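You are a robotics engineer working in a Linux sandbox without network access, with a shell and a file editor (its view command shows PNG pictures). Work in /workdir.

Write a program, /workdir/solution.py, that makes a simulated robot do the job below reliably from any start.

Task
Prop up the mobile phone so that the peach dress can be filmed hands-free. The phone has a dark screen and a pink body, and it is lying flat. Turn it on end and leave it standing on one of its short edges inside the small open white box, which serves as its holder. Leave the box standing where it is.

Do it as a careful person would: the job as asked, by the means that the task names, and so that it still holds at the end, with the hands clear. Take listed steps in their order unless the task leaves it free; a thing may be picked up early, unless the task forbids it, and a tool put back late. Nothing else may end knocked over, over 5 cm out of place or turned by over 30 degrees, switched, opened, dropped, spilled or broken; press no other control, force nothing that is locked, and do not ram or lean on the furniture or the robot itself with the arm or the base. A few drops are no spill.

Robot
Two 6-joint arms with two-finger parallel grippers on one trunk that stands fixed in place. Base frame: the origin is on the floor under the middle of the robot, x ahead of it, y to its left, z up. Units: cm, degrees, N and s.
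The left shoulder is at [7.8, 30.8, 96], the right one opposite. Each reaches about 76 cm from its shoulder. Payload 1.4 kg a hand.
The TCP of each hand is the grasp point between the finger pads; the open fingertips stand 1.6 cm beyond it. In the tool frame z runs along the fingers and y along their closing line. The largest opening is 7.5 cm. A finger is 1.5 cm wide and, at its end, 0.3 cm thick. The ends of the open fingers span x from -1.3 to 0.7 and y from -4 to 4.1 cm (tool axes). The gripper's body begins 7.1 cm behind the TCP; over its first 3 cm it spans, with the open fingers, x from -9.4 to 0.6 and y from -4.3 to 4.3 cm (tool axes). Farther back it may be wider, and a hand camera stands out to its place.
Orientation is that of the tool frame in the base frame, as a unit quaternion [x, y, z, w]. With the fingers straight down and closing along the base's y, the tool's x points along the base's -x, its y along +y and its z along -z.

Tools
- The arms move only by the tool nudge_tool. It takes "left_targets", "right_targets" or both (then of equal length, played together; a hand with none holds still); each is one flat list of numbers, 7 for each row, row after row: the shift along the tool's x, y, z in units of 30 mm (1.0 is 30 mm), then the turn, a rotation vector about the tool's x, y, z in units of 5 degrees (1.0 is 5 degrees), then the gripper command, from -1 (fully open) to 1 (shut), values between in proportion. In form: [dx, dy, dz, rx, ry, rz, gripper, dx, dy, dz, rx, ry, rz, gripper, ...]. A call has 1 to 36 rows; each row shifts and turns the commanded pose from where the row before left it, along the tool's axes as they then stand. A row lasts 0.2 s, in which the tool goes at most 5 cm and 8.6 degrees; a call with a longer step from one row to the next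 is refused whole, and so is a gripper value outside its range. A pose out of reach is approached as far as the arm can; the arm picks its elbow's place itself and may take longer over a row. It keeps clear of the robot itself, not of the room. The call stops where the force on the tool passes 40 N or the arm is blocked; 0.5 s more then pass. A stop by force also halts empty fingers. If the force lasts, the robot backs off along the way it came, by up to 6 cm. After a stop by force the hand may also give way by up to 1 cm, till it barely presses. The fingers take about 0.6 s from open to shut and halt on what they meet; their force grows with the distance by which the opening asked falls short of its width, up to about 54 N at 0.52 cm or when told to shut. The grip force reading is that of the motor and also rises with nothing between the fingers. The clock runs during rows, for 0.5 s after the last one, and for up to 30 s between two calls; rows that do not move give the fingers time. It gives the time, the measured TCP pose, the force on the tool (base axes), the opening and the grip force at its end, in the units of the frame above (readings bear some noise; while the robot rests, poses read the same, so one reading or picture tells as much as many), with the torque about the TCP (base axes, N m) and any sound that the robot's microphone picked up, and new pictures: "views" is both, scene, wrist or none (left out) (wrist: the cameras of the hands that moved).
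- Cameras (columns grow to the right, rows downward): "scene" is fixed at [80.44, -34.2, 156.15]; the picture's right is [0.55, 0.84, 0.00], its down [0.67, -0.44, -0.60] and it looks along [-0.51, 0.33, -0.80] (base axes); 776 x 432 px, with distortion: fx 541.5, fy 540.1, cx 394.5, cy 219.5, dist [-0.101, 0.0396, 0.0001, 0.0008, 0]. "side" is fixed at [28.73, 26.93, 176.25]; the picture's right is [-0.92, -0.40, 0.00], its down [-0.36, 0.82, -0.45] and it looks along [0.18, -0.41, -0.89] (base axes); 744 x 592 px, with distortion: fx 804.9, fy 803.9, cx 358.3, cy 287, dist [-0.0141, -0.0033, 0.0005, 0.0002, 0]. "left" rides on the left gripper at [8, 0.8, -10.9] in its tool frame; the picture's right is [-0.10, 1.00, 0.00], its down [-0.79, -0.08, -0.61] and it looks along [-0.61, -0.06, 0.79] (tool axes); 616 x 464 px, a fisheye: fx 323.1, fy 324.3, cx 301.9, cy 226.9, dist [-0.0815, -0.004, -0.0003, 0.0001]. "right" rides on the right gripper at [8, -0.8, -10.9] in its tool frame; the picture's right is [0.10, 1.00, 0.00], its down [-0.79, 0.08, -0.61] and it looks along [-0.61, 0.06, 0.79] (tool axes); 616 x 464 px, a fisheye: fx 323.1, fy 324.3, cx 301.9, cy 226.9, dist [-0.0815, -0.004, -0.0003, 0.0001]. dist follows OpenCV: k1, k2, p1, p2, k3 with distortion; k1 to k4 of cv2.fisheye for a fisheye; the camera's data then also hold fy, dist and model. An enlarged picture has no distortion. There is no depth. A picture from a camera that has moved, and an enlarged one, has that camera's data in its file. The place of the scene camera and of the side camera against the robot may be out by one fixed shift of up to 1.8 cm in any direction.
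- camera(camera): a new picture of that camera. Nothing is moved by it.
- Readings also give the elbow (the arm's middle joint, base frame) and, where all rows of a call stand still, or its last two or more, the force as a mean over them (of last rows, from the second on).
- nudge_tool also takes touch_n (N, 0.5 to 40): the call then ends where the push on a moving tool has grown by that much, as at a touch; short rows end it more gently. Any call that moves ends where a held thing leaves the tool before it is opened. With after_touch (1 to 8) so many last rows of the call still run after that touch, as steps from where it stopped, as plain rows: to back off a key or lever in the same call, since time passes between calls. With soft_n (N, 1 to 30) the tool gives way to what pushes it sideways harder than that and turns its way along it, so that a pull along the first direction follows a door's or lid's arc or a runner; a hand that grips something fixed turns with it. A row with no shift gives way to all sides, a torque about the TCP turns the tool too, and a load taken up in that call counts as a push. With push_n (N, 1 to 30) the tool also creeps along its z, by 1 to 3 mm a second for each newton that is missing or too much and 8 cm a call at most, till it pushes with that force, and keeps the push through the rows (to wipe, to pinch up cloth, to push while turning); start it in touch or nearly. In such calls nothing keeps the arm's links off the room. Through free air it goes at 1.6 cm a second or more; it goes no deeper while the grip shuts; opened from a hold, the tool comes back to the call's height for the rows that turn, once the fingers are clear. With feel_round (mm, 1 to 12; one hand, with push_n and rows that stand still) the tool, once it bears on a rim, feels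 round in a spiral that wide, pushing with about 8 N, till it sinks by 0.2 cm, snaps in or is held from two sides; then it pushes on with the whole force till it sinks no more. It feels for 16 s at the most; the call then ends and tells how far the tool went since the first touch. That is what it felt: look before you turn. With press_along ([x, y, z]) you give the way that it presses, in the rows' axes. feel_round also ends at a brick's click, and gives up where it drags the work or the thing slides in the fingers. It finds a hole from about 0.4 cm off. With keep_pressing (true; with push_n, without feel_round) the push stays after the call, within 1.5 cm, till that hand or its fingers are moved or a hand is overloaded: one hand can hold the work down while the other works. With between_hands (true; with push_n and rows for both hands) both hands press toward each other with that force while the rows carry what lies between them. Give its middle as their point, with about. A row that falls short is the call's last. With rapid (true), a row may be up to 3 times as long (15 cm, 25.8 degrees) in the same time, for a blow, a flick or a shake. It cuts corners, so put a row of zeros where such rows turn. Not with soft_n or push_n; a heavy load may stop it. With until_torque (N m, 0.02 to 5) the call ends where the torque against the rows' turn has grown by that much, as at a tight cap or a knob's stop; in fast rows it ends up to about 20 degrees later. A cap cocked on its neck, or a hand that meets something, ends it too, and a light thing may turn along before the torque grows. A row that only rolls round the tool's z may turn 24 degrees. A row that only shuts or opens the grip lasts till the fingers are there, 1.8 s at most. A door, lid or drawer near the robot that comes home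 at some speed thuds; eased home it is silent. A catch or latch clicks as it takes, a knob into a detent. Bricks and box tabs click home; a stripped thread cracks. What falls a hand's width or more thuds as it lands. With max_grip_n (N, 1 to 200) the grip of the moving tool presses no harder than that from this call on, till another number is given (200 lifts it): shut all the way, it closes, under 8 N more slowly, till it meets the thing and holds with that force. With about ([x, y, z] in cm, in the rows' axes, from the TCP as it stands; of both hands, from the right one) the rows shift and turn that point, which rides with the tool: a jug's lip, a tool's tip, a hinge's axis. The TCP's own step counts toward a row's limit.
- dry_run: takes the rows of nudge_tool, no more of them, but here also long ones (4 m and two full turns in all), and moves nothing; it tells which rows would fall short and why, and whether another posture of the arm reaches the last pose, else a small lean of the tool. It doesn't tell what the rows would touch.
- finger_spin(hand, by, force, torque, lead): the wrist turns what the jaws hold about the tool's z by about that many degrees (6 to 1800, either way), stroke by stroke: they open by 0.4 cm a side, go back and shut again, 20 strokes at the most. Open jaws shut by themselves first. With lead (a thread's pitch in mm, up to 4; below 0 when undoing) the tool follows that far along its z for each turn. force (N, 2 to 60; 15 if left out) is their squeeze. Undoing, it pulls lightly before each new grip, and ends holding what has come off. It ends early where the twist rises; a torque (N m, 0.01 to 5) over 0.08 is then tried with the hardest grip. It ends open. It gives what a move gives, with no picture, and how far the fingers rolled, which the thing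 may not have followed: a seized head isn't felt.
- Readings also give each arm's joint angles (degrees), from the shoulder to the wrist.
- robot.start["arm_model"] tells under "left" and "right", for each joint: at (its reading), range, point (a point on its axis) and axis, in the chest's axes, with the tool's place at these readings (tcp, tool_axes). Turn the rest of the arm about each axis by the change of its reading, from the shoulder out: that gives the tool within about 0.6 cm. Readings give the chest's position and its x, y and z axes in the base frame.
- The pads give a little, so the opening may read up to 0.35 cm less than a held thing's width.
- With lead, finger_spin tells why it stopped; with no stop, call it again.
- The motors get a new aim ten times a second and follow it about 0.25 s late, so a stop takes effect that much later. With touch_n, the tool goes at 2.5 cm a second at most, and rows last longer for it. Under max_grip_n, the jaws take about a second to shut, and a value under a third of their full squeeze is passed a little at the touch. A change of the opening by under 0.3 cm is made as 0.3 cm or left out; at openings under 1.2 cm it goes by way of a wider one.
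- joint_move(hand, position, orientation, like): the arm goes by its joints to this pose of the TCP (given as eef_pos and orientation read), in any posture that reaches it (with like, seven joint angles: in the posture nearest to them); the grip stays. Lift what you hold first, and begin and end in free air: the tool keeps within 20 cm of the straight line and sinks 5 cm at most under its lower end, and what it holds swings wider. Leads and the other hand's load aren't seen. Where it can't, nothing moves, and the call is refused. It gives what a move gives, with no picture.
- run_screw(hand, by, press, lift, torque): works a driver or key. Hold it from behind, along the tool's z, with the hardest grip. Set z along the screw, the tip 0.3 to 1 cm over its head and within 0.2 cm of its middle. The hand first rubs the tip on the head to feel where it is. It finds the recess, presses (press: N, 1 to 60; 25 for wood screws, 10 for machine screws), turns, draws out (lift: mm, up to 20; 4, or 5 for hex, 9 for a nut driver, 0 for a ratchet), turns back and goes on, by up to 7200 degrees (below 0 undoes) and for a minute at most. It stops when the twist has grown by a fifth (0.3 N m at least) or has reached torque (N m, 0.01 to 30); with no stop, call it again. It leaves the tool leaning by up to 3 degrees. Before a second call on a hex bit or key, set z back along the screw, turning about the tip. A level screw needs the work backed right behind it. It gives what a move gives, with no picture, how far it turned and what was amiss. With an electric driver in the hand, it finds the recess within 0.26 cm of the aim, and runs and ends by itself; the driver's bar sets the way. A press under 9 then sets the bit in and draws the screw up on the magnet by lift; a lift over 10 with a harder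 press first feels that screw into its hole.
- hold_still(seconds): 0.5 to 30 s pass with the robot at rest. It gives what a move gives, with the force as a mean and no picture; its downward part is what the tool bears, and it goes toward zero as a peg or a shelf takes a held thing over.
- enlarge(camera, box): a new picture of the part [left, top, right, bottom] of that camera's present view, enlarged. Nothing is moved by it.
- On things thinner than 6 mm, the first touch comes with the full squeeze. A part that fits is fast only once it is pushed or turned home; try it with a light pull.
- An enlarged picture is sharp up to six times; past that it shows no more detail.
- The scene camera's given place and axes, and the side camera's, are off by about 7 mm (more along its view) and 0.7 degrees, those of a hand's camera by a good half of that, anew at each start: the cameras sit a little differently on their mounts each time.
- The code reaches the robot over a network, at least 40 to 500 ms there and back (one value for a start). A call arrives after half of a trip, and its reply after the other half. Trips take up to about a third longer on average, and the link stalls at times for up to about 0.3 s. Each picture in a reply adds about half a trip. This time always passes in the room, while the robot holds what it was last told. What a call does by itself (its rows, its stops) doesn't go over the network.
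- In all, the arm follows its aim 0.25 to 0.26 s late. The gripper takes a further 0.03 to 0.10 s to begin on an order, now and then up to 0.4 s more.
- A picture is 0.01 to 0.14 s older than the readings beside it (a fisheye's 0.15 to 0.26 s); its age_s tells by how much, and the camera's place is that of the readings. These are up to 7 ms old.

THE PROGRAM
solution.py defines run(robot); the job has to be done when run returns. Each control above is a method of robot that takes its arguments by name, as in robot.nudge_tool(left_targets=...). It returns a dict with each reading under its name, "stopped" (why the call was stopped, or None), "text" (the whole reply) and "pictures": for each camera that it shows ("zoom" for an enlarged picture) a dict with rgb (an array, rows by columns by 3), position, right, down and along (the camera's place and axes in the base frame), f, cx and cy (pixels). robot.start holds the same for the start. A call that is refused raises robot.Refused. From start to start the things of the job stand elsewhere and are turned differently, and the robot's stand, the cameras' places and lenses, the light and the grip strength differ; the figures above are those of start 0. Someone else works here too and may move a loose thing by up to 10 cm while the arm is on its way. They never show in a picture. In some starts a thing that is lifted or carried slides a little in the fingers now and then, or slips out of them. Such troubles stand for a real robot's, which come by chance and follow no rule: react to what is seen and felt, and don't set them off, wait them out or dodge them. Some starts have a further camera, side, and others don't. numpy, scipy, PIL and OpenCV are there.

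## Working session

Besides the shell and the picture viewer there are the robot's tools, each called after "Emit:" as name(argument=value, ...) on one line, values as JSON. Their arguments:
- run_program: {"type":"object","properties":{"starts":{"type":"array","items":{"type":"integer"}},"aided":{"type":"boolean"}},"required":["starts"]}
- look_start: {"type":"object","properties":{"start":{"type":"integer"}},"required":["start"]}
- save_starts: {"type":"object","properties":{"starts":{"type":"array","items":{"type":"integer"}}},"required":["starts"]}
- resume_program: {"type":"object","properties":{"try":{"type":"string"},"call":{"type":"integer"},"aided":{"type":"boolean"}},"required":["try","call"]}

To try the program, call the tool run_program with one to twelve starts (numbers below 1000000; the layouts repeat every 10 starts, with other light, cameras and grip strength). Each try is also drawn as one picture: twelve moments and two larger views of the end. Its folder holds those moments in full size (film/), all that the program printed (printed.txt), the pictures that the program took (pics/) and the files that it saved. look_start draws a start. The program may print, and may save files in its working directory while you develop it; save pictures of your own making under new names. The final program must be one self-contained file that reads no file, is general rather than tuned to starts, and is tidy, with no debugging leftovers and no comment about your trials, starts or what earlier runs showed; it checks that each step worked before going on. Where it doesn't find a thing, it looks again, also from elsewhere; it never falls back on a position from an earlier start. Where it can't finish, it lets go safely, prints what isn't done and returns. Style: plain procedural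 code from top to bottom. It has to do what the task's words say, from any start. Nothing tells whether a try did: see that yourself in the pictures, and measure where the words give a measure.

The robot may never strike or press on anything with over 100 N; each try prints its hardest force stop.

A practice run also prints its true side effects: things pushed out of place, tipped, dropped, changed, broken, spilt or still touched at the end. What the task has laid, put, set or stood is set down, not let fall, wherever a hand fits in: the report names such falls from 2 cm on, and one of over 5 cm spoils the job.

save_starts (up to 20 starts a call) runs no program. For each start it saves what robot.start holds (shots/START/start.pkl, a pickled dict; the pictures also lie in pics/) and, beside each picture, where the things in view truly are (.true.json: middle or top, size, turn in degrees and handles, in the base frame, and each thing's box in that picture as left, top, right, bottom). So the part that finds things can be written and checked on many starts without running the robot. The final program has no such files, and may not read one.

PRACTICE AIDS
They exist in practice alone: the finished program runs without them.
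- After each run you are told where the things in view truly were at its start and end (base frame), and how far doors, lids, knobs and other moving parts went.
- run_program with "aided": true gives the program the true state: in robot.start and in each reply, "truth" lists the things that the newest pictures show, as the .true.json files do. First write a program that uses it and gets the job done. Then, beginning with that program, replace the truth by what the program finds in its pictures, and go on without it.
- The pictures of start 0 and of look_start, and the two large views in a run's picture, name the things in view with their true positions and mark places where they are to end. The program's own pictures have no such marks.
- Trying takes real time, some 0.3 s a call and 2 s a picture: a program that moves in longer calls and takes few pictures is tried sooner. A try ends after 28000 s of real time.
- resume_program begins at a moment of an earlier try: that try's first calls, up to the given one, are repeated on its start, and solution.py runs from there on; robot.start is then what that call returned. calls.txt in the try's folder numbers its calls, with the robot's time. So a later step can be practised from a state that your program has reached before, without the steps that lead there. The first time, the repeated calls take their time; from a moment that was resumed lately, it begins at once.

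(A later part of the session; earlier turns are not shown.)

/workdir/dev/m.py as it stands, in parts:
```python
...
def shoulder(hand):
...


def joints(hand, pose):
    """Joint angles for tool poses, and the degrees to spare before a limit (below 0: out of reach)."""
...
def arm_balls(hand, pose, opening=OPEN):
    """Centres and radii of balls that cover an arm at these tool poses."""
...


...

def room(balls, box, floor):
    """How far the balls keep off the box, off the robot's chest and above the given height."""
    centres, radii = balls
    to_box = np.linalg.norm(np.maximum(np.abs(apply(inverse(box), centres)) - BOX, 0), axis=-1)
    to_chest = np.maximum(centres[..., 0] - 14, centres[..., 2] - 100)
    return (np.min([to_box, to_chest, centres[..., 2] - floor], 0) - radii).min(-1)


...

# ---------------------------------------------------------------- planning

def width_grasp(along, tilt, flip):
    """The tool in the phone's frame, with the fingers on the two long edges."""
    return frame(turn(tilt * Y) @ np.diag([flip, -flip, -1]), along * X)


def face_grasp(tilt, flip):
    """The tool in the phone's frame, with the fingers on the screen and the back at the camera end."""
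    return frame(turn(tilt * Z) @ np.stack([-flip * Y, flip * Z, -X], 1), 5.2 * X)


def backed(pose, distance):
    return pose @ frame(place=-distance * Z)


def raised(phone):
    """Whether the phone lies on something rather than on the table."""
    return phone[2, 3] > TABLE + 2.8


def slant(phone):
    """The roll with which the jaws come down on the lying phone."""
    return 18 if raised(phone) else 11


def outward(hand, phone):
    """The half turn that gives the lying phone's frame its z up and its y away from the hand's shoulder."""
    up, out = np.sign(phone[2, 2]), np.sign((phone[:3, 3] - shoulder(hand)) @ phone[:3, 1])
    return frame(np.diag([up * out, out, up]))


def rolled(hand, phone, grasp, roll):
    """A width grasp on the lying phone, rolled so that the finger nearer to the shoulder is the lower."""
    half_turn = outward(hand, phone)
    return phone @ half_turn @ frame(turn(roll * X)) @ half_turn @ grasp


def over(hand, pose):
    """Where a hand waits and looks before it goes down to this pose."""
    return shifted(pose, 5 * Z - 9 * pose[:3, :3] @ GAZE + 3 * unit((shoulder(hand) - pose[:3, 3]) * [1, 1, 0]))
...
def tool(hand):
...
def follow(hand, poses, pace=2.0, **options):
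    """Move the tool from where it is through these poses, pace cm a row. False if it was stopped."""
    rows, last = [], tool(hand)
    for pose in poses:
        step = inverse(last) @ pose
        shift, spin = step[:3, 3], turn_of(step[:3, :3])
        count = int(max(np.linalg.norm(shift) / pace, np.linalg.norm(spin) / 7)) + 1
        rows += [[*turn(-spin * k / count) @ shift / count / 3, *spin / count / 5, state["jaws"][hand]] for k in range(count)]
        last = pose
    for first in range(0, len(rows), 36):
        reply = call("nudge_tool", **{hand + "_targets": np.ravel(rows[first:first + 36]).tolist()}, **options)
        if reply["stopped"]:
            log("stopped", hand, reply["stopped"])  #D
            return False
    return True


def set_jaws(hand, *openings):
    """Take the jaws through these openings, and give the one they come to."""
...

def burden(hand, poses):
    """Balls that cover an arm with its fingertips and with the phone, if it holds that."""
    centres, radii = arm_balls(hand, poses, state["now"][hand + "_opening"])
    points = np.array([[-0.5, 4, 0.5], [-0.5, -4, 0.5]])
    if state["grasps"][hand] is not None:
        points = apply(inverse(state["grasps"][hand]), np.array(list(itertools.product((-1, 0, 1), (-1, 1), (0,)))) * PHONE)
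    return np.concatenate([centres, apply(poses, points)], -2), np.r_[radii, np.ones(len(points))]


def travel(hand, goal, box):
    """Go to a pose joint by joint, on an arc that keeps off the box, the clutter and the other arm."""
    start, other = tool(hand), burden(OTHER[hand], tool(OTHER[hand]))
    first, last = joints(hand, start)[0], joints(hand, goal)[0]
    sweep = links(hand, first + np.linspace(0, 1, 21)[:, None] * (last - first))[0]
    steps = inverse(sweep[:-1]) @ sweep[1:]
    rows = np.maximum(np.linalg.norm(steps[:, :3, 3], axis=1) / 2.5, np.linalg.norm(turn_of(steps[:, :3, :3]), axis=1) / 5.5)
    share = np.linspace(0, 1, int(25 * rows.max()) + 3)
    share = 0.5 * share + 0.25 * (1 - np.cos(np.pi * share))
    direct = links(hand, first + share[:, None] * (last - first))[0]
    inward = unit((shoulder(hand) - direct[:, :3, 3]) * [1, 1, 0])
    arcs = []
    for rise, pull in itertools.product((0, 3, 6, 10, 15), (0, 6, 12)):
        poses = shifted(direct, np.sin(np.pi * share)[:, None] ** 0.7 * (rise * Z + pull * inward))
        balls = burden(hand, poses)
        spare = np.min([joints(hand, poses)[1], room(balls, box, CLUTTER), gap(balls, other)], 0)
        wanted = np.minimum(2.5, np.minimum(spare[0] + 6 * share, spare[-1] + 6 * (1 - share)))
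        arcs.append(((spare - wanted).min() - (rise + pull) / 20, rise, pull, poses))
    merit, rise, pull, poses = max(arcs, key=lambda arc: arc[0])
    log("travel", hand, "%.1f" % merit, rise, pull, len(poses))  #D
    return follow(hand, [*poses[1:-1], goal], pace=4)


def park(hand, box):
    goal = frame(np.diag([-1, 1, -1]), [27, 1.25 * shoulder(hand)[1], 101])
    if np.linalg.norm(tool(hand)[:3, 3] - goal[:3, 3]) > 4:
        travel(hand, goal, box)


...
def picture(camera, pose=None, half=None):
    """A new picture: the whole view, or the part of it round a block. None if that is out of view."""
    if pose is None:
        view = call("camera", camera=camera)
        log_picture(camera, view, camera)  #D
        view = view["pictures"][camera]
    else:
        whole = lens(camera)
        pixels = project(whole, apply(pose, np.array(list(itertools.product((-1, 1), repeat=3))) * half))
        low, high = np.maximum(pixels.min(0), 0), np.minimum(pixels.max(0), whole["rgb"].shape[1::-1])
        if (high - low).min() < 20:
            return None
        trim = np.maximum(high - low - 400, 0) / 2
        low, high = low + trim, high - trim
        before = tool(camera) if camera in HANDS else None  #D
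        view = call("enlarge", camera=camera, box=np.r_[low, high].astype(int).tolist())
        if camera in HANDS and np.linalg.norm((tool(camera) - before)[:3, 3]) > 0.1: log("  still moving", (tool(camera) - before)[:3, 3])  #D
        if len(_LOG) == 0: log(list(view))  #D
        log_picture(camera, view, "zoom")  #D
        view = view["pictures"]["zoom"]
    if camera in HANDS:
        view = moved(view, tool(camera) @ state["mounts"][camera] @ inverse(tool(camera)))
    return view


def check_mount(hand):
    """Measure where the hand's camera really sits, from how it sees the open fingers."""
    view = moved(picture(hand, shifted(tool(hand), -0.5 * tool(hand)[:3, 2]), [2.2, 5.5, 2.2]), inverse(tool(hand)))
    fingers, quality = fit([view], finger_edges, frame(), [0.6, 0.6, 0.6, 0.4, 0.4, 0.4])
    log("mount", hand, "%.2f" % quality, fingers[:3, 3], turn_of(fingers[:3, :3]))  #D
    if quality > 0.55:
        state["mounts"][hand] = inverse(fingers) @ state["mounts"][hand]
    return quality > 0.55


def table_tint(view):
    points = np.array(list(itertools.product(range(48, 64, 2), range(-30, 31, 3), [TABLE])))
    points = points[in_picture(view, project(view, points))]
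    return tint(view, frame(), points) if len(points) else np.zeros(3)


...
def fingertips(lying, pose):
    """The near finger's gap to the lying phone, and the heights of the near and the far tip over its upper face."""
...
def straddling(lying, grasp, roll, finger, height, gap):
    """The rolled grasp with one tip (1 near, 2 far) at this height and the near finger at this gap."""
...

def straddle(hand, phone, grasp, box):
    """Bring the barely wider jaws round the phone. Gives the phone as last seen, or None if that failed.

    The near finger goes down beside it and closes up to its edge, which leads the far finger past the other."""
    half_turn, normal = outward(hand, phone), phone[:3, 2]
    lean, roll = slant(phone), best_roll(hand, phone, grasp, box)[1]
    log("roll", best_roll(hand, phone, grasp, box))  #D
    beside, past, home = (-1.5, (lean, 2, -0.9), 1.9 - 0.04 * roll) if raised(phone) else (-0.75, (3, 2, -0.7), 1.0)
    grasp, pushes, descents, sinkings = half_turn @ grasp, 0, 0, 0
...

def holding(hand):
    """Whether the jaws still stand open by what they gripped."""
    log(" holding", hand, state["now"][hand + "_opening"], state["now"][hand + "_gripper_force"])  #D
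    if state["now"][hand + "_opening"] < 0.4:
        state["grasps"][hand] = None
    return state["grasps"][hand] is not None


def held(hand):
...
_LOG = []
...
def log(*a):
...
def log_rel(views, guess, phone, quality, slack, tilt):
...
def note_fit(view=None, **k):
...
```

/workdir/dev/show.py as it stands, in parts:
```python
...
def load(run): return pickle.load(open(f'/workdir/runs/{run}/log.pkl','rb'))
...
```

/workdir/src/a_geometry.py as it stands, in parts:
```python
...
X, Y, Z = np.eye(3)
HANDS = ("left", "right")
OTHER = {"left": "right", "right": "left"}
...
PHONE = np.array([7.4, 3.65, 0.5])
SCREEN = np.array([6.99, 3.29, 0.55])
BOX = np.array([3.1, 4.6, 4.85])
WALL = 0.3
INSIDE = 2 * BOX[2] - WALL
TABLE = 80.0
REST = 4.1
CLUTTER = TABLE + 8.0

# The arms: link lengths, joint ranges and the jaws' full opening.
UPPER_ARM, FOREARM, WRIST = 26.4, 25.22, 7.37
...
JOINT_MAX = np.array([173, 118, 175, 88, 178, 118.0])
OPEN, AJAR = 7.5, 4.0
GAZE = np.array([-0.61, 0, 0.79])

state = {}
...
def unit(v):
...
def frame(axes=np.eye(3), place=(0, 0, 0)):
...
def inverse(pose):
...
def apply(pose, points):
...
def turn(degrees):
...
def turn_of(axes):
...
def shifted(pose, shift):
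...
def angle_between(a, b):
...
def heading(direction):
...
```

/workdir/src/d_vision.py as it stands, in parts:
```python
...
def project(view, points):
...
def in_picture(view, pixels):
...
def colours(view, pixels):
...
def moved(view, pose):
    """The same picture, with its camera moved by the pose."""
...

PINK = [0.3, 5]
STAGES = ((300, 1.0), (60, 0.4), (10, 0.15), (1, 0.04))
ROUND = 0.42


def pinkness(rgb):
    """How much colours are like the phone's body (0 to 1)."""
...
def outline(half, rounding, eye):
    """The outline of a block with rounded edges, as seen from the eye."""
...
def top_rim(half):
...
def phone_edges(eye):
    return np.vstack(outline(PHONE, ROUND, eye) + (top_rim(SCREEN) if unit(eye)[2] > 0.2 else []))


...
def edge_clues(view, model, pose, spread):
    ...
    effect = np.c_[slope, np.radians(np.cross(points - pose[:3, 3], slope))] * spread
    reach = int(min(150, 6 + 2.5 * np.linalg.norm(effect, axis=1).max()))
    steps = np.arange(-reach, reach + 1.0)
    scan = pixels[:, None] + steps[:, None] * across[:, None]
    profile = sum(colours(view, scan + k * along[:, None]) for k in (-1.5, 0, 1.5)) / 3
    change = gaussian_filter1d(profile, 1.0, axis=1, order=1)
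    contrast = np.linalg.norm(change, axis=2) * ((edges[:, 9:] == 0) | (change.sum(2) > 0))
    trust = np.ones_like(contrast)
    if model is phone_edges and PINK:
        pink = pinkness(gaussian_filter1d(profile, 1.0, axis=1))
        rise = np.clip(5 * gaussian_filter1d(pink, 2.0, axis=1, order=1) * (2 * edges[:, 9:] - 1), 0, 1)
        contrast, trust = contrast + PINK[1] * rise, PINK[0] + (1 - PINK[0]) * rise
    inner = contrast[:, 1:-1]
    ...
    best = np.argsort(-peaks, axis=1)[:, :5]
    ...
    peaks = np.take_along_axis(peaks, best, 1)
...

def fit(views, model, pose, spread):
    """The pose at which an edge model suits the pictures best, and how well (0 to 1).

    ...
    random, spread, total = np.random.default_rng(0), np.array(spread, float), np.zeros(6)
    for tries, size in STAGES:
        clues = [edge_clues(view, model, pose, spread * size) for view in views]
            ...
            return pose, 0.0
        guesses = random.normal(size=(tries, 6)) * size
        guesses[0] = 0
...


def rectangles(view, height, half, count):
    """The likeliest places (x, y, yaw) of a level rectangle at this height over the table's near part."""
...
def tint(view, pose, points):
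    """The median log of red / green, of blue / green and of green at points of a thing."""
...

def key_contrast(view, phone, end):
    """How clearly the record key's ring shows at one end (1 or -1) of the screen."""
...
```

```bash
cd /workdir && cp -r src /tmp/src_v13 && python3 - <<'E'
p='src/a_geometry.py';s=open(p).read()
s=s.replace("OPEN, AJAR = 7.5, 4.0","OPEN, AJAR = 7.5, 5.0")
s=s.replace("CLUTTER = TABLE + 8.0\n","CLUTTER = TABLE + 8.0\nHOVER = INSIDE + 6\n")
open(p,'w').write(s)

p='src/b_arm.py';s=open(p).read()
s=s[:s.index("def room(")]+'''def hidden(eye, points, balls):
    """Which points the balls hide from the eye."""
    centres, sight = balls[0] - eye, points - eye
    share = np.clip(centres @ sight.T / (sight ** 2).sum(1), 0, 1)
    return (np.linalg.norm(share[..., None] * sight - centres[:, None], axis=2) < balls[1][:, None]).any(0)


def room(balls, floor):
    """How far the balls keep off the box, off the robot's chest and above the given height."""
    centres, radii = balls
    to_box = np.linalg.norm(np.maximum(np.abs(apply(inverse(state["box"]), centres)) - BOX, 0), axis=-1)
    to_chest = np.maximum(centres[..., 0] - 14, centres[..., 2] - 100)
    return (np.min([to_box, to_chest, centres[..., 2] - floor], 0) - radii).min(-1)


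def ease(hand, poses, floor):
    """The lesser of the reach and the room (cm) to spare; 3 and more is comfortable."""
    return np.minimum(joints(hand, poses)[1] / 3, room(arm_balls(hand, poses), floor))


'''
open(p,'w').write(s)

open('src/c_plan.py','w').write('''# ---------------------------------------------------------------- planning

def width_grasp(along, tilt, flip):
    """The tool in the phone's frame, with the fingers on the two long edges."""
    return frame(turn(tilt * Y) @ np.diag([flip, -flip, -1]), along * X)


def face_grasp(tilt, flip):
    """The tool in the phone's frame, with the fingers on the screen and the back at the camera end."""
    return frame(turn(tilt * Z) @ np.stack([-flip * Y, flip * Z, -X], 1), 5.6 * X)


def leaves_foot_free(grasp):
    """Whether the fingers stay above the box when a phone held like this stands in it."""
    return grasp[0, 3] > 3


def backed(pose, distance):
    return pose @ frame(place=-distance * Z)


def slant():
    """The roll with which the jaws come down on the lying phone."""
    return 18 if state["raised"] else 11


def outward(hand, phone):
    """The half turn that gives the lying phone's frame its z up and its y away from the hand's shoulder."""
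    up, out = np.sign(phone[2, 2]), np.sign((phone[:3, 3] - shoulder(hand)) @ phone[:3, 1])
    return frame(np.diag([up * out, out, up]))


def rolled(hand, phone, grasp, roll):
    """A width grasp on the lying phone, rolled so that the finger nearer to the shoulder is the lower."""
    half_turn = outward(hand, phone)
    return phone @ half_turn @ frame(turn(roll * X)) @ half_turn @ grasp


def over(hand, pose):
    """Where a hand waits and looks before it goes down to this pose."""
    return shifted(pose, 5 * Z - 9 * pose[:3, :3] @ GAZE + 3 * unit((shoulder(hand) - pose[:3, 3]) * [1, 1, 0]))


def peeking(hold, above=28, aside=0):
    """The tool in the phone's frame where it looks at a face from the side, before it takes this face grasp."""
    return frame(turn(aside * Z) @ turn(above * unit(np.cross(apply(hold, 8 * X - 20 * Z), Z)))) @ backed(hold, 13)


def standing(way, height):
    """The phone in the box's frame, with its foot this high over the floor; way is (facing, lean)."""
    axes = turn(way[0] * Z) @ turn(way[1] * Y) @ np.stack([Z, -Y, X], 1)
    depth = np.clip(1 - height / INSIDE, 0, 1)
    foot = depth * (1.7 * np.sign(axes[0, 0]) - INSIDE * axes[0, 0]) * X + (WALL - BOX[2] + height) * Z
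    return frame(axes, foot + PHONE[0] * axes[:, 0])


def best_put(hand, grasp):
    """(merit, way) of the best way to stand a phone held like this in the box, best with its back to the dress."""
    ways = list(itertools.product((0, -12, 12, 180, 168, 192), (-4, 4, -9, 9)))
    phones = state["box"] @ np.array([[standing(way, height) for height in (0, 7, HOVER)] for way in ways])
    poses = np.concatenate([phones @ grasp, backed(phones[:, :1] @ grasp, 6)], 1)
    merit = np.minimum(ease(hand, poses, CLUTTER - 2).min(1), 4)
    merit -= [0.4 * (facing % 180 != 0) + 0.4 * (abs(lean) > 4) + 0.1 * (lean > 0) for facing, lean in ways]
    merit -= 0.8 * (phones[:, 0, :3, 2] @ (state["dress"] - state["box"][:3, 3]) > 0)
    return merit.max(), ways[merit.argmax()]


def rank_holds(hand):
    """A hand's face grasps that reach the box, each with its merit and way, the best first."""
    holds = [face_grasp(tilt, flip) for tilt in range(-60, 61, 10) for flip in (1, -1)]
    ranked = sorted(((hold, *best_put(hand, hold)) for hold in holds), key=lambda item: -item[1])
    return [item for item in ranked if item[1] > -1]


def meeting_places(near=None):
    """Poses of the phone low over the middle of the table: of all kinds, or near a given one."""
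    random, front = np.random.default_rng(0), state["front"]
    if near is None:
        axes = Rotation.from_quat(random.normal(size=(12000, 4))).as_matrix()
        places = random.uniform([front, -12, CLUTTER], [front + 8, 12, CLUTTER + 16], (12000, 3))
    else:
        axes = turn(random.normal(size=(3000, 3)) * 10) @ near[:3, :3]
        places = near[:3, 3] + random.normal(size=(3000, 3)) * 2.5
    places[:, 0] = np.maximum(places[:, 0], front)
    places[:, 2] = np.maximum(places[:, 2], CLUTTER + 2 + np.abs(axes[:, 2] * PHONE).sum(1))
    return frame(axes, places)


def best_meeting(giver, grasp, start, holds, phones):
    """(merit, the phone's pose, the taker's grasp) of the best hand-over to one of the ranked holds."""
    taker = OTHER[giver]
    reach = np.min([joints(giver, backed(phones @ grasp, back))[1] for back in (0, 6)], 0) / 3
    phones, reach = phones[reach > 2], reach[reach > 2]
    giving = arm_balls(giver, phones @ grasp)
    spare = np.minimum(np.minimum(reach, 4), room(giving, CLUTTER))
    effort = np.abs(joints(giver, phones @ grasp)[0] - joints(giver, start)[0]).max(1, initial=0) / 120
    effort += (phones[:, 2, 3] - CLUTTER) / 15
    best = (-np.inf, None, None)
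    for hold, merit, way in holds:
        if merit < best[0]:
            break
        poses = np.array([phones @ hold, phones @ backed(hold, 8), phones @ peeking(hold, -28 * np.sign(grasp[2, 2]))])
        reach = joints(taker, poses)[1].min(0) / 3
        able = reach > 2
        if not able.any():
            continue
        taking, looking = arm_balls(taker, poses[0, able], AJAR), arm_balls(taker, poses[2, able])
        onward = joints(taker, poses[0, able])[0] - joints(taker, state["box"] @ standing(way, HOVER) @ hold)[0]
        other = (giving[0][able], giving[1])
        merits = np.min([spare[able], reach[able], room(taking, CLUTTER), room(looking, CLUTTER),
                         2 + gap(taking, other), gap(looking, other) - 1], 0)
        merits += merit - 4 - effort[able] - np.abs(onward).max(1) / 200
        if merits.max() > best[0]:
            best = (merits.max(), phones[able][merits.argmax()], hold)
    return best


def rank_peeks(taker, phone, hold):
    """Poses from which the taker sees the phone in the other hand, the clearest view first."""
    giving = arm_balls(OTHER[taker], tool(OTHER[taker]))
    points, ranked = apply(phone, np.vstack(top_rim(SCREEN))[:, :3]), []
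    for above, aside in itertools.product((20, 28, 40, -20, -28, -40), (0, -20, 20)):
        pose = phone @ peeking(hold, above, aside)
        merit = min(ease(taker, pose, CLUTTER), gap(arm_balls(taker, pose), giving) - 1, 3)
        merit -= 8 * hidden(apply(pose, EYE), points, giving).mean() + abs(abs(above) - 30) / 20 + abs(aside) / 40 + (above < 0)
        ranked.append((merit, pose, above, aside))
    log("peeks", [(round(float(m), 1), a, b) for m, _, a, b in sorted(ranked, key=lambda item: -item[0])[:3]])  #D
    return [item[1] for item in sorted(ranked, key=lambda item: -item[0])]


def best_roll(hand, phone, grasp):
    """(merit, roll) for the grip: more roll reaches farther, but grips less squarely."""
    pose = rolled(hand, phone, grasp, slant())
    way_down = joints(hand, np.array([pose, shifted(pose, 4 * Z), over(hand, pose)]))[1].min() / 3 - 3
    rolls = (0, 4, 8, 12, 15, 18) if state["raised"] else (0, 2)
    poses = np.array([rolled(hand, phone, grasp, roll) for roll in rolls])
    merits = np.minimum(joints(hand, poses)[1] / 3 - 3, np.minimum(room(arm_balls(hand, poses), TABLE - 1), 3))
    merits -= np.array(rolls) / 15
    return min(way_down, merits.max()), rolls[merits.argmax()]


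def best_pick(phone):
    """(merit, hand, grasp) of the best width grasp on the lying phone: for a hand-over, or straight for the box."""
    best = (-np.inf, None, None)
    upside, meetings = frame(turn(180 * (phone[2, 2] < 0) * X)), meeting_places()
    for hand in HANDS:
        holds = rank_holds(OTHER[hand])
        for along, tilt, flip in itertools.product((-3, -1, 4.8), (-38, -30, -15, 0, 10, 20, 30, 38), (1, -1)):
            grasp = upside @ width_grasp(along, tilt, flip)
            merit = best_roll(hand, phone, grasp)[0] - abs(tilt) / 40
            if merit > max(best[0], -3):
                if leaves_foot_free(grasp):
                    merit += 0.6 * (best_put(hand, grasp)[0] - 8)
                else:
                    merit += 0.6 * (best_meeting(hand, grasp, phone @ grasp, holds, meetings)[0] - 4)
                if merit > best[0]:
                    best = (merit, hand, grasp)
    return best


def best_watch(hand, target, across, others):
    """A new pose from which a hand's camera sees the target, best along the given direction.

    others: poses of the other hand, which may neither touch this arm nor hide the target."""
    side = np.sign(shoulder(hand)[1])
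    places = np.array(list(itertools.product(range(26, 56, 6), side * np.arange(-6, 43, 6), (99, 104, 110))))
    z = unit(target - places)
    y = unit(np.cross(Z, z))
    poses = frame(np.stack([np.cross(y, z), y, z], -1), places)
    poses = np.concatenate([poses @ frame(turn(roll * Z)) for roll in (0, -50, 50, 180)])
    eyes, balls, others = apply(poses, EYE), arm_balls(hand, poses), [arm_balls(OTHER[hand], pose) for pose in others]
    merit = np.min([np.full(len(poses), 4), ease(hand, poses, state["floor"] + 2), poses[:, 2, 3] - state["floor"] - 4]
                   + [gap(balls, other) - 5 for other in others], 0)
    merit += np.abs(unit(target - eyes) @ across) - np.abs(np.linalg.norm(target - eyes, axis=1) - 36) / 15
    merit -= 3 * np.abs(unit(target - eyes)[:, 2] + 0.55) + 3 * hidden(target, eyes, others[-1])
    merit -= np.abs(joints(hand, poses)[0] - joints(hand, tool(hand))[0]).max(1) / 150
    merit -= 2 * (np.linalg.norm(eyes - apply(tool(hand), EYE), axis=1) < 8)
    return poses[merit.argmax()]


''')
p='src/a_geometry.py';s=open(p).read()
s=s.replace("GAZE = np.array([-0.61, 0, 0.79])","EYE, GAZE = np.array([8, 0, -10.9]), np.array([-0.61, 0, 0.79])")
open(p,'w').write(s)

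p='src/d_vision.py';s=open(p).read()
s=s.replace("PINK = [0.3, 5]\nSTAGES = ((300, 1.0), (60, 0.4), (10, 0.15), (1, 0.04))\nROUND = 0.42\n\n\n","")
s=s.replace("outline(PHONE, ROUND, eye)","outline(PHONE, 0.42, eye)")
s=s.replace("if model is phone_edges and PINK:","if model is phone_edges:")
s=s.replace("contrast + PINK[1] * rise, PINK[0] + (1 - PINK[0]) * rise","contrast + 5 * rise, 0.3 + 0.7 * rise")
s=s.replace("for tries, size in STAGES:","for tries, size in ((tries, 1.0), (tries // 5, 0.4), (10, 0.15), (1, 0.04)):")
s=s.replace("def fit(views, model, pose, spread):","def fit(views, model, pose, spread, tries=300):")
s=s.replace("for tries, size in ((tries, 1.0)","for count, size in ((tries, 1.0)").replace("random.normal(size=(tries, 6))","random.normal(size=(count, 6))")
s=s[:s.index("def key_contrast(")]+'''def key_contrast(view, phone):
    """How clearly the record key's ring shows at the foot of the screen."""
    angles = np.linspace(0, 2 * np.pi, 16, endpoint=False)
    circle = np.c_[np.cos(angles), np.sin(angles), 0 * angles]
    middles = [(dx - 5.8, dy, SCREEN[2]) for dx in (-0.3, -0.15, 0, 0.15, 0.3) for dy in (-0.15, 0, 0.15)]
    ring, around = (np.log(colours(view, project(view, apply(phone, np.array(middles)[:, None] + r * circle))).mean(2) + 10)
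                    for r in (0.45, 0.85))
    return np.abs(np.median(ring - around, 1)).max()


def lens_contrast(view, phone):
    """How clearly the dark block of lenses shows on the back."""
    block = np.array([(x, -2.35, -PHONE[2]) for x in np.linspace(4.4, 6.4, 9)])
    return tint(view, phone, block * [1, -1, 1])[1] - tint(view, phone, block)[1]


'''
open(p,'w').write(s)

p='src/e_motion.py';s=open(p).read()
s=s.replace('''        last = pose
    for first''','''        last = pose
    rows += 2 * [[0, 0, 0, 0, 0, 0, state["jaws"][hand]]]
    for first''')
s=s.replace("def travel(hand, goal, box):","def travel(hand, goal):").replace("room(balls, box, CLUTTER)",'room(balls, state["floor"])')
s=s.replace("def park(hand, box):","def park(hand):").replace("travel(hand, goal, box)","travel(hand, goal)")
s=s.replace('''def burden(''','''def holding(hand):
    """Whether the jaws still stand open by what they gripped."""
    if state["now"][hand + "_opening"] < 0.4:
        state["grasps"][hand] = None
    return state["grasps"][hand] is not None


def burden(''')
s=s.replace('''    if state["grasps"][hand] is not None:
        points''','''    if holding(hand):
        points''')
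open(p,'w').write(s)

p='src/f_look.py';s=open(p).read()
s=s.replace('''        before = tool(camera) if camera in HANDS else None  #D
''','').replace('''        if camera in HANDS and np.linalg.norm((tool(camera) - before)[:3, 3]) > 0.1: log("  still moving", (tool(camera) - before)[:3, 3])  #D
        if len(_LOG) == 0: log(list(view))  #D
''','''        if camera in HANDS and np.linalg.norm(view["pictures"]["zoom"]["position"] - apply(tool(camera), state["lenses"][camera]["position"])) > 0.1: log("  still moving", view["pictures"]["zoom"]["position"] - apply(tool(camera), state["lenses"][camera]["position"]))  #D
''')
s=s.replace("[0.6, 0.6, 0.6, 0.4, 0.4, 0.4])","[0.6, 0.6, 0.6, 0.4, 0.4, 0.4], 150)")
s=s[:s.index("def table_tint(")]+'''def table_points(view, far):
    points = np.array(list(itertools.product(range(48, far, 2), range(30 - far, far - 29, 2), [TABLE])))
    return points[in_picture(view, project(view, points))]


def find_dress(views):
    """The middle of what is peach on the table; the table's far side if nothing is."""
    found = [100 * X[None]]
    for view in views:
        points = table_points(view, 100)
        red, green, blue = np.log(colours(view, project(view, points)[None])[0] + 5).T
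        found.append(points[(red - green > 0.26) & (red + blue - 2 * green > 0.15) & (green > 4.4)])
    return np.median(np.vstack(found), 0)


def is_white(red, green, blue):
    return green > 0.05 and blue - red > 0.15


def is_pink(red, green, blue):
    return red + blue > 0.03 and red > -0.15


def search(view, model, half, heights, suits, tilt):
    """The best fit in a whole picture of a thing whose top has the right colour against the table, or None."""
    table, best = tint(view, frame(), table_points(view, 64)), (0.12, None)
    rim = np.vstack(top_rim(half - [0.17, 0.17, 0]))[:, :3]
    for height in heights:
        for x, y, yaw in rectangles(view, height + half[2], half - 0.25, 4):
            pose, quality = fit([view], model, frame(turn(yaw * Z), [x, y, height]), [0.8, 0.8, 1, tilt, tilt, 3], 100)
            if quality > best[0] and suits(*(tint(view, pose, rim) - table)):
                best = (quality, pose)
    return best[1]


def level(pose, height):
    return frame(turn(heading(pose[:3, 0]) * Z) @ turn(180 * (pose[2, 2] < 0) * X), [*pose[:2, 3], height])


def see_box(camera, guess, slack):
    """The box as a camera sees it near a guess, or None."""
    view = None if guess is None else picture(camera, guess, BOX + 1 + 2 * slack)
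    if view is None:
        return None
    box, quality = fit([view], box_edges, guess, slack * np.array([1, 1, 1, 1.5, 1.5, 2.5]))
    note_fit(pose=box, box=True, prior=guess)  #D
    log("box", camera, "%.2f" % quality, box[:3, 3], turn_of(box[:3, :3]), box[:3, 3] - guess[:3, 3])  #D
    return box if quality > 0.45 else None


def find_phone(camera, view):
    """The lying phone as a camera sees it, with its x toward the camera end, and how well; or None."""
    guess = search(view, phone_edges, PHONE, [TABLE + REST + PHONE[2], TABLE + PHONE[2]], is_pink, 3)
    close = None if guess is None else picture(camera, guess, PHONE + 1.5)
    if close is None:
        return None
    face = np.array(list(itertools.product(range(-4, 5), (-1, 0, 1), [PHONE[2]])))
    face_down = np.median(pinkness(colours(close, project(close, apply(guess, face))[None]))) > 0.5
    phone, quality = fit([close], phone_edges, guess @ frame(turn(180 * face_down * X)), [0.7, 0.7, 0.7, 5, 5, 2])
    ends = [phone, phone @ frame(turn(180 * Z))]
    marks = [(lens_contrast if face_down else key_contrast)(close, end) for end in ends]
    note_fit(pose=phone)  #D
    log("phone", camera, "%.2f" % quality, phone[:3, 3], phone[:3, 2], heading(ends[np.argmax(marks)][:3, 0]).round(), np.array(marks))  #D
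    return (quality, ends[np.argmax(marks)]) if quality > 0.22 and max(marks) > 0.15 else None


def see_phone(hand, guess, slack, tilt, least=0.24):
    """The phone as a hand's own camera sees it near a guess, or None."""
    view = picture(hand, guess, PHONE + 1.5 * slack)
    if view is None:
        return None
    pose, quality = fit([view], phone_edges, guess, [slack] * 3 + [tilt] * 3)
    note_fit(guess=guess, pose=pose, view=view)  #D
    log("see", hand, "%.2f" % quality, pose[:3, 3] - guess[:3, 3], turn_of(pose[:3, :3] @ guess[:3, :3].T))  #D
    return pose if quality > least else None


def behind_wall(eye, points):
    """Which points inside the box its walls hide from the eye, in the box's frame."""
    at_rim = points + (eye - points) * ((BOX[2] - points[:, 2]) / (eye[2] - points[:, 2]))[:, None]
    return (points[:, 2] < BOX[2]) & (np.abs(at_rim[:, :2]) > BOX[:2] - WALL).any(1)


def views_at_box(boxes, top):
    """New pictures of the box and the space above it, set in the box's frame; boxes follows where each shows it."""
    views = {}
    for camera, box in boxes.items():
        view = picture(camera, box @ frame(place=(top - BOX[2]) / 2 * Z), [BOX[0] + 2, BOX[1] + 2, (top + BOX[2]) / 2])
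        if view is not None:
            box, quality = fit([view], box_edges, box, [0.4, 0.4, 0.3, 0.4, 0.4, 2], 100)
            note_fit(pose=box, box=True, prior=boxes[camera])  #D
            log("  reg", camera, "%.2f" % quality, box[:3, 3] - boxes[camera][:3, 3])  #D
            if quality > 0.38:
                boxes[camera], views[camera] = box, dict(moved(view, inverse(box)), hides=behind_wall)
                views[camera]["entry"], views[camera]["box"] = _LOG[-1], box  #D
    return views


def foot_height(phone):
    """How far the foot of a phone, given in the box's frame, is above the box's floor."""
    return apply(phone, -PHONE[0] * X)[2] + BOX[2] - WALL


def stands_in(boxes):
    """Whether the cameras show the phone standing on a short edge in the box."""
    views = list(views_at_box(dict(boxes), 12).values())
    if not views:
        return False
    phone, quality = max((fit(views, phone_edges, standing((facing, lean), 0), [1, 0.5, 0.3, 2, 8, 8])
                          for facing in (0, 180) for lean in (-9, 9)), key=lambda item: item[1])
    log_rel(views, phone, phone, quality, 1, 8)  #D
    return quality > 0.2 and abs(foot_height(phone)) < 1.2 and angle_between(phone[:3, 0], Z) < 32


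def survey():
    """Look for the box and, unless a hand has it, the phone: by the fixed cameras, then from elsewhere.

    Gives the box as each fixed camera sees it (None if it is not found), and the phone: its pose if it is
    lying, else "held", "standing" or None."""
    free, fixed = [hand for hand in HANDS if not holding(hand)], [camera for camera in state["lenses"] if camera not in HANDS]
    boxes, phone = None, None if len(free) == 2 else "held"
    for hand, aside in [(None, 0)] + [(hand, aside) for aside in (0, -20, 20) for hand in free]:
        if hand is not None:
            travel(hand, best_watch(hand, np.array([state["front"] + 6, aside, TABLE]), X, [tool(OTHER[hand])]))
        views = {camera: picture(camera) for camera in ([hand] if hand else fixed)}
        seen = {camera: see_box(camera, search(view, box_edges, BOX, [TABLE + BOX[2]], is_white, 0.7), 0.7)
                for camera, view in views.items()}
        seen = {camera: box for camera, box in seen.items() if box is not None}
        if seen and boxes is None:
            state["box"] = level(next(iter(seen.values())), TABLE + BOX[2])
            state["box"][:2, 3] = np.mean([box[:2, 3] for box in seen.values()], 0)
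            boxes = {} if hand else seen
        if phone is None and state["floor"] > CLUTTER and stands_in(seen):
            phone = "standing"
        if phone is None:
            phone = lying_phone(views, seen)
        if boxes is not None and phone is not None:
            break
    return boxes, phone


def lying_phone(views, boxes):
    """The lying phone from the camera that shows it best, or None. The box's known height mends that camera's."""
    found = [(*item, camera) for camera, view in views.items() for item in [find_phone(camera, view)] if item]
    if not found:
        return None
    _, phone, camera = max(found, key=lambda item: item[0])
    if camera in boxes:
        phone = shifted(phone, state["box"][:3, 3] - boxes[camera][:3, 3])
    state["raised"], state["floor"] = phone[2, 3] > TABLE + 1.5, CLUTTER
    if abs(phone[2, 2]) < np.cos(np.radians(8)):
        return phone
    state["raised"] = phone[2, 3] > TABLE + 2.5
    return level(phone, TABLE + PHONE[2] + REST * state["raised"])


'''
open(p,'w').write(s)

p='src/g_task.py';s=open(p).read()
s=s[:s.index("def straddle(")]+'''def straddle(hand, phone, grasp):
    """Bring the barely wider jaws round the phone. Gives the phone as last seen, or None if that failed.

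    The near finger goes down beside it and closes up to its edge, which leads the far finger past the other."""
    half_turn, normal = outward(hand, phone), phone[:3, 2]
    lean, roll = slant(), best_roll(hand, phone, grasp)[1]
    log("roll", best_roll(hand, phone, grasp))  #D
    beside, past, home = (-1.5, (lean, 2, -0.9), 1.9 - 0.04 * roll) if state["raised"] else (-0.75, (3, 2, -0.7), 1.0)
    grasp, left = half_turn @ grasp, dict(aim=5, lower=4, push=4, pass_edge=3, sink=2)
    while phone is not None:
        lying, pose, force = phone @ half_turn, tool(hand), state["now"][hand + "_wrist_force"][2]
        gap, near, far = fingertips(lying, pose)
        log(" tips", np.array([gap, near, far]), "along %.2f" % (inverse(lying) @ pose @ inverse(grasp))[0, 3], "spare %.0f" % joints(hand, pose)[1], state["now"][hand + "_wrist_force"])  #D
        if near < 0.4 and gap < -0.3 or far < -0.1 and gap > 0.6 or angle_between(phone[:3, 2], normal) > 5 or force > 12:
            return None
        if far < -0.45:
            step, goals = "sink", [straddling(lying, grasp, roll, 2, -home, 0.05)]
            if not left[step] or far < 0.45 - home and np.linalg.norm(turn_of((inverse(pose) @ goals[0])[:3, :3])) < 3:
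                return phone if far < -0.55 else None
        elif near < beside + 0.45 and gap > 0.1 and left["pass_edge"] == 3:
            step, goals = "push", [shifted(pose, (gap + 0.25) * lying[:3, 1] + max(0.55 - far, 0) * lying[:3, 2])]
        elif near < beside + 0.45:
            step, goals = "pass_edge", [straddling(lying, grasp, *past, -0.1)]
        else:
            step, goals = "aim", [straddling(lying, grasp, lean, 1, height, 1.1) for height in (min(near, 2.8), 1.0)]
            miss = inverse(pose) @ goals[1]
            if near < -0.3 or gap > 0.65 and np.linalg.norm(miss[:3, 3]) < 1.1 and np.linalg.norm(turn_of(miss[:3, :3])) < 3:
                step, goals = "lower", [straddling(lying, grasp, lean, 1, beside, np.clip(gap, 0.3, 1.0))]
            elif near < 1:
                goals = [shifted(pose, (1.5 - near) * lying[:3, 2]), goals[1]]
        left[step] -= 1
        if left[step] < 0 or not follow(hand, goals, pace=0.5 if near < 2 else 1.2):
            return None
        phone = see_phone(hand, phone, 0.7, 3)
    return None


def pick(phone):
    """Take the lying phone by its width and lift it."""
    merit, hand, grasp = best_pick(phone)
    log("plan", "%.1f" % merit, hand, grasp[:3, 3], grasp[:3, 0])  #D
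    if hand is None:
        return False
    park(OTHER[hand])
    set_jaws(hand, OPEN)
    travel(hand, over(hand, rolled(hand, phone, grasp, slant())))
    check_mount(hand)
    for _ in range(3):
        phone = see_phone(hand, phone, 2.0, 4, 0.3)
        if phone is None:
            break
        between = straddle(hand, phone, grasp)
        if between is not None:
            width = set_jaws(hand, 0)
            log(" shut", width)  #D
            if width > 6.5:
                state["grasps"][hand], state["rest"] = inverse(between) @ tool(hand), between
                follow(hand, [backed(shifted(tool(hand), 1.5 * Z), 1), over(hand, tool(hand))], pace=1.0)
                return holding(hand)
            set_jaws(hand, OPEN)
        follow(hand, [backed(shifted(tool(hand), 2 * Z), 2), over(hand, rolled(hand, phone, grasp, slant()))], pace=1.0)
    return False


def held(hand):
    """The phone as the camera of the hand that holds it sees it, or None."""
    phone = see_phone(hand, tool(hand) @ inverse(state["grasps"][hand]), 0.8, 6, 0.2) if holding(hand) else None
    if phone is not None:
        state["grasps"][hand] = inverse(phone) @ tool(hand)
    return phone


def take(taker, phone, hold):
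    """From a view of the phone in the other hand, go in and grip it by its faces; draw back if that misses."""
    state["jaws"][taker] = 1 - 2 * AJAR / OPEN
    if follow(taker, [phone @ backed(hold, 11), phone @ backed(hold, 6.5)], pace=1.5):
        phone = see_phone(taker, phone, 0.9, 2.5)
        if phone is not None and follow(taker, [phone @ backed(hold, 4.5), phone @ hold], pace=0.8):
            width = set_jaws(taker, 3, 2, 1, 0)
            log("taken", width, state["now"][taker + "_wrist_force"])  #D
            state["grasps"][taker] = hold
            if 0.6 < width < 1.4 and held(taker) is not None and 3.6 < state["grasps"][taker][0, 3] < 7.2:
                log("hold", state["grasps"][taker][:3, 3])  #D
                return True
            state["grasps"][taker] = None
            set_jaws(taker, AJAR)
    follow(taker, [backed(tool(taker), 10)], pace=1.5)
    set_jaws(taker, OPEN)
    return False


def hand_over(giver):
    """Pass the phone to the other hand, which takes it by its faces at the camera end."""
    taker = OTHER[giver]
    if held(giver) is None:
        return False
    grasp, holds = state["grasps"][giver], rank_holds(taker)
    meeting = best_meeting(giver, grasp, tool(giver), holds, meeting_places())[1]
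    if meeting is None:
        return False
    merit, meeting, hold = best_meeting(giver, grasp, tool(giver), holds, np.r_[[meeting], meeting_places(meeting)])
    log("meeting %.1f" % merit, meeting[:3, 3], heading(-hold[:3, 2]).round(), hold[2, 1])  #D
    park(taker)
    travel(giver, meeting @ grasp)
    set_jaws(taker, OPEN)
    for choice in range(3):
        phone = held(giver)
        if phone is None:
            return False
        travel(taker, rank_peeks(taker, phone, hold)[choice])
        check_mount(taker)
        seen = see_phone(taker, phone, 2, 5, 0.2) if holding(giver) else None
        if seen is not None and take(taker, seen, hold):
            state["grasps"][giver], away = None, -np.sign(grasp[2, 2]) * phone[:3, 2]
            set_jaws(giver, OPEN)
            follow(giver, [backed(shifted(tool(giver), 3 * away), 1), backed(shifted(tool(giver), 6 * away), 5)], pace=1.0)
            return holding(taker)
    return False


def lower_into_box(hand, way, boxes):
    """Steer the phone down to the box's floor by how the cameras see it against the box. True if it got there."""
    box, grasp = state["box"], state["grasps"][hand]
    guess, spread, wanted = inverse(box) @ tool(hand) @ inverse(grasp), [2.2] * 3 + [5] * 3, HOVER
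    for _ in range(12):
        views = views_at_box(boxes, guess[2, 3] + PHONE[0] + spread[2] + 0.5)
        if not holding(hand) or OTHER[hand] not in views:
            return False
        phone, quality = fit(list(views.values()), phone_edges, guess, spread)
        log_rel(list(views.values()), guess, phone, quality, 0, 0)  #D
        if quality < 0.18:
            return False
        height, force = foot_height(phone), state["now"][hand + "_wrist_force"][2]
        goal = standing(way, height)
        miss = np.abs(apply(goal, -PHONE[0] * X) - apply(phone, -PHONE[0] * X))
        twist = np.linalg.norm(turn_of(goal[:3, :3] @ phone[:3, :3].T))
        log("  height %.1f" % height, "miss", miss, "%.1f" % twist, state["now"][hand + "_wrist_force"])  #D
        if wanted < 0 and height < 1.7:
            return True
        if force > 9 or wanted < INSIDE and height > wanted + 2.5:
            return False
        if wanted > INSIDE:
            sure = np.linalg.norm(phone[:3, 3] - guess[:3, 3]) < 0.8
            aligned = sure and miss[0] < 0.8 and miss[1] < 0.35 and twist < 3 and height < INSIDE + 2.5
            heights = [INSIDE + 0.5, INSIDE - 2.5] if aligned else [INSIDE + 3, INSIDE + 1.5]
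        else:
            heights = [max(height - 3.5, 1.5) if height > 2.7 else -0.3]
        start, wanted = tool(hand), heights[-1]
        place = shifted(box, apply(start, inverse(grasp)[:3, 3]) - apply(box, phone[:3, 3]))
        in_hand = inverse(place @ phone) @ start
        if not follow(hand, [place @ standing(way, height) @ in_hand for height in heights], pace=0.7):
            return False
        guess = inverse(place) @ tool(hand) @ inverse(in_hand)
        spread = [1.2, 1.2, 1.2, 3, 3, 3] if wanted > INSIDE else [0.5, 0.5, 0.15, 2, 2, 2]
    return False


def put(hand, boxes):
    """Stand the held phone in the box, while the other hand's camera watches, and let go."""
    idle, box, grasp = OTHER[hand], state["box"], state["grasps"][hand]
    merit, way = best_put(hand, grasp)
    log("put %.1f" % merit, way)  #D
    hover, down = (box @ standing(way, height) @ grasp for height in (HOVER, 0))
    travel(idle, best_watch(idle, box[:3, 3] + 7 * Z, box[:3, 0], [tool(hand), hover, down]))
    travel(hand, hover)
    boxes = {**boxes, idle: see_box(idle, box, 2)}
    if boxes[idle] is None:
        return False
    boxes = {camera: pose @ frame(turn(180 * (pose[:3, 0] @ box[:3, 0] < 0) * Z)) for camera, pose in boxes.items()}
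    done = lower_into_box(hand, way, boxes)
    if holding(hand) and not done:
        follow(hand, [shifted(tool(hand), (hover[2, 3] - tool(hand)[2, 3]) * Z)], pace=1.0)
        return False
    state["grasps"][hand], state["floor"] = None, TABLE + 2 * PHONE[0] + 1
    set_jaws(hand, *np.linspace(state["now"][hand + "_opening"] + 0.4, max(state["now"][hand + "_opening"] + 0.4, AJAR), 8).clip(0, OPEN))
    follow(hand, [backed(shifted(tool(hand), 2 * Z), 3), backed(shifted(tool(hand), 6 * Z), 7)], pace=1.0)
    park(hand)
    return done


def run(robot):
    start = robot.start
    state.update(robot=robot, now=dict(start), jaws={hand: -1 for hand in HANDS}, grasps={hand: None for hand in HANDS},
                 mounts={hand: frame() for hand in HANDS}, lenses=dict(start["pictures"]), box=frame(), floor=CLUTTER,
                 front=46, dress=find_dress(start["pictures"].values()))
    for hand in HANDS:
        state["lenses"][hand] = moved(start["pictures"][hand], inverse(tool(hand)))
    failures = 0
    while failures < 6:
        boxes, phone = survey()
        hand = next((hand for hand in HANDS if holding(hand)), None)
        if boxes is None or phone is None:
            print("not found")
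            break
        if not isinstance(phone, str):
            if "rest" not in state:
                state["front"] = max(phone[0, 3] - 8, 44)
            worked = pick(phone)
        elif phone == "standing":
            for hand in HANDS:
                park(hand)
            return print("The phone stands in the box.")
        elif hand is None:
            worked = False
        elif leaves_foot_free(state["grasps"][hand]):
            worked = put(hand, boxes)
        else:
            worked = hand_over(hand)
        if not worked:
            log("FAILED")  #D
            print("failed at %.0f" % state["now"]["clock"])  #D
            failures += 1
            for hand in HANDS:
                if not holding(hand):
                    park(hand)
'''
open(p,'w').write(s)
E
./build.sh && cd dev && cat > off1.py <<'E'
# offline survey + plan on saved starts (zoom emulated from the whole picture)
from m import *
import m,pickle,json,glob,time,sys
def fake_picture(camera,pose=None,half=None): return ST['pictures'][camera]
m.picture=fake_picture;m.note_fit=lambda **k:None;out=[]
m.log=lambda *a:out.append(' '.join(str(x) for x in a))
for s in range(int(sys.argv[1]),int(sys.argv[2])):
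    ST=pickle.load(open(f'/workdir/shots/{s}/start.pkl','rb'));out.clear()
    state.update(now=dict(ST),grasps={h:None for h in HANDS},lenses=dict(ST['pictures']),box=frame(),floor=CLUTTER,front=46,dress=find_dress(ST['pictures'].values()))
    t=time.time();boxes,phone=survey();t1=time.time();state['front']=max(phone[0,3]-8,44);mer,h,g=best_pick(phone)
    print(s,[' '.join(o.split()[:3]) for o in out],state['box'][:2,3],phone[:3,3],heading(phone[:3,0]).round(),'%.1f'%mer,h,g[0,3],np.degrees(np.arcsin(-g[0,2])).round(),best_roll(h,phone,g)[1],'%.1f %.1f'%(t1-t,time.time()-t1))
E
python3 off1.py 0 20
```

```text
1043 /workdir/final.py
0 ['box scene 0.71', 'box side 0.57', 'phone scene 0.40', 'phone side 0.46'] [ 45.31 -25.02] [54.71  6.5  84.6 ] 90.0 -1.4 left -1.0 38.0 4 3.6 1.3
1 ['box scene 0.69', 'box side 0.72', 'phone scene 0.45', 'phone side 0.48'] [ 40.25 -20.53] [48.49  1.61 84.6 ] 90.0 0.8 left -1.0 20.0 4 3.4 1.1
2 ['box scene 0.66', 'box side 0.34', 'phone scene 0.43', 'phone side 0.47'] [ 44.13 -18.49] [52.36  5.39 84.6 ] 90.0 0.6 left -1.0 20.0 8 3.4 0.6
3 ['box scene 0.74', 'box side 0.72', 'phone scene 0.45', 'phone side 0.37'] [53.33 -8.92] [55.17 11.32 84.6 ] 90.0 0.1 left -1.0 10.0 12 3.3 0.7
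4 ['box scene 0.69', 'phone scene 0.26', 'phone side 0.35'] [54.88 -5.7 ] [59.55 11.12 84.6 ] 89.0 -0.9 left -1.0 30.0 15 3.2 0.6
5 ['box scene 0.74', 'box side 0.72', 'phone scene 0.40', 'phone side 0.40'] [47.6  -3.81] [54.1  10.06 84.6 ] 91.0 0.2 left -1.0 20.0 8 3.4 0.7
6 ['box scene 0.68', 'box side 0.67', 'phone scene 0.40', 'phone side 0.37'] [ 48.75 -29.72] [53.53  1.5  84.6 ] 90.0 -0.0 left -1.0 20.0 15 3.5 0.7
7 ['box scene 0.60', 'phone scene 0.44', 'phone side 0.40'] [ 51.79 -19.67] [51.8   5.21 84.6 ] 90.0 0.5 left -1.0 20.0 8 3.6 0.6
8 ['box scene 0.69', 'box side 0.73', 'phone scene 0.40', 'phone side 0.40'] [ 46.93 -21.4 ] [54.11  8.01 84.6 ] 90.0 -0.0 left -1.0 30.0 4 3.4 1.0
9 ['box scene 0.66', 'box side 0.78', 'phone scene 0.44', 'phone side 0.44'] [ 46.75 -15.92] [47.96  1.84 84.6 ] 90.0 0.9 left -1.0 20.0 4 3.2 0.6
10 ['box scene 0.55', 'box side 0.75', 'phone side 0.47'] [ 44.72 -26.25] [54.07  5.54 84.6 ] 90.0 -1.6 left -1.0 38.0 4 3.2 1.0
11 ['box scene 0.61', 'box side 0.71', 'phone scene 0.40', 'phone side 0.40'] [ 40.24 -22.01] [48.17  0.29 84.6 ] 91.0 0.7 left -1.0 30.0 0 2.9 0.9
12 ['box scene 0.68', 'box side 0.65', 'phone scene 0.44', 'phone side 0.39'] [ 44.   -18.19] [52.99  6.17 84.6 ] 90.0 0.6 left -1.0 20.0 8 2.9 0.5
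13 ['box scene 0.76', 'box side 0.78', 'phone scene 0.46', 'phone side 0.40'] [52.69 -8.09] [54.23 12.26 84.6 ] 89.0 0.2 left -1.0 -0.0 15 3.2 0.7
14 ['box scene 0.68', 'box side 0.74', 'phone scene 0.34', 'phone side 0.43'] [52.53 -7.35] [58.84 10.16 84.6 ] 90.0 -0.8 left -1.0 30.0 15 3.1 0.6
15 ['box scene 0.66', 'box side 0.77', 'phone scene 0.47', 'phone side 0.43'] [47.37 -1.92] [53.78 11.9  84.6 ] 91.0 0.4 left -1.0 20.0 4 3.2 0.6
16 ['box scene 0.61', 'box side 0.73', 'phone scene 0.46', 'phone side 0.60'] [ 48.58 -30.73] [53.41  0.8  84.6 ] 90.0 0.2 left -1.0 38.0 8 3.1 0.6
17 ['box scene 0.72', 'box side 0.68', 'phone scene 0.38', 'phone side 0.45'] [ 49.23 -19.28] [49.37  5.59 84.6 ] 90.0 1.1 left -1.0 20.0 0 3.1 0.5
18 ['box scene 0.65', 'box side 0.70', 'phone scene 0.38', 'phone side 0.47'] [ 45.94 -23.24] [53.79  4.9  84.6 ] 90.0 -0.2 left -1.0 38.0 4 3.1 0.7
19 ['box scene 0.71', 'box side 0.67', 'phone scene 0.40', 'phone side 0.43'] [ 48.84 -16.14] [50.03  1.53 84.6 ] 91.0 0.6 left -1.0 20.0 8 3.1 0.5
```

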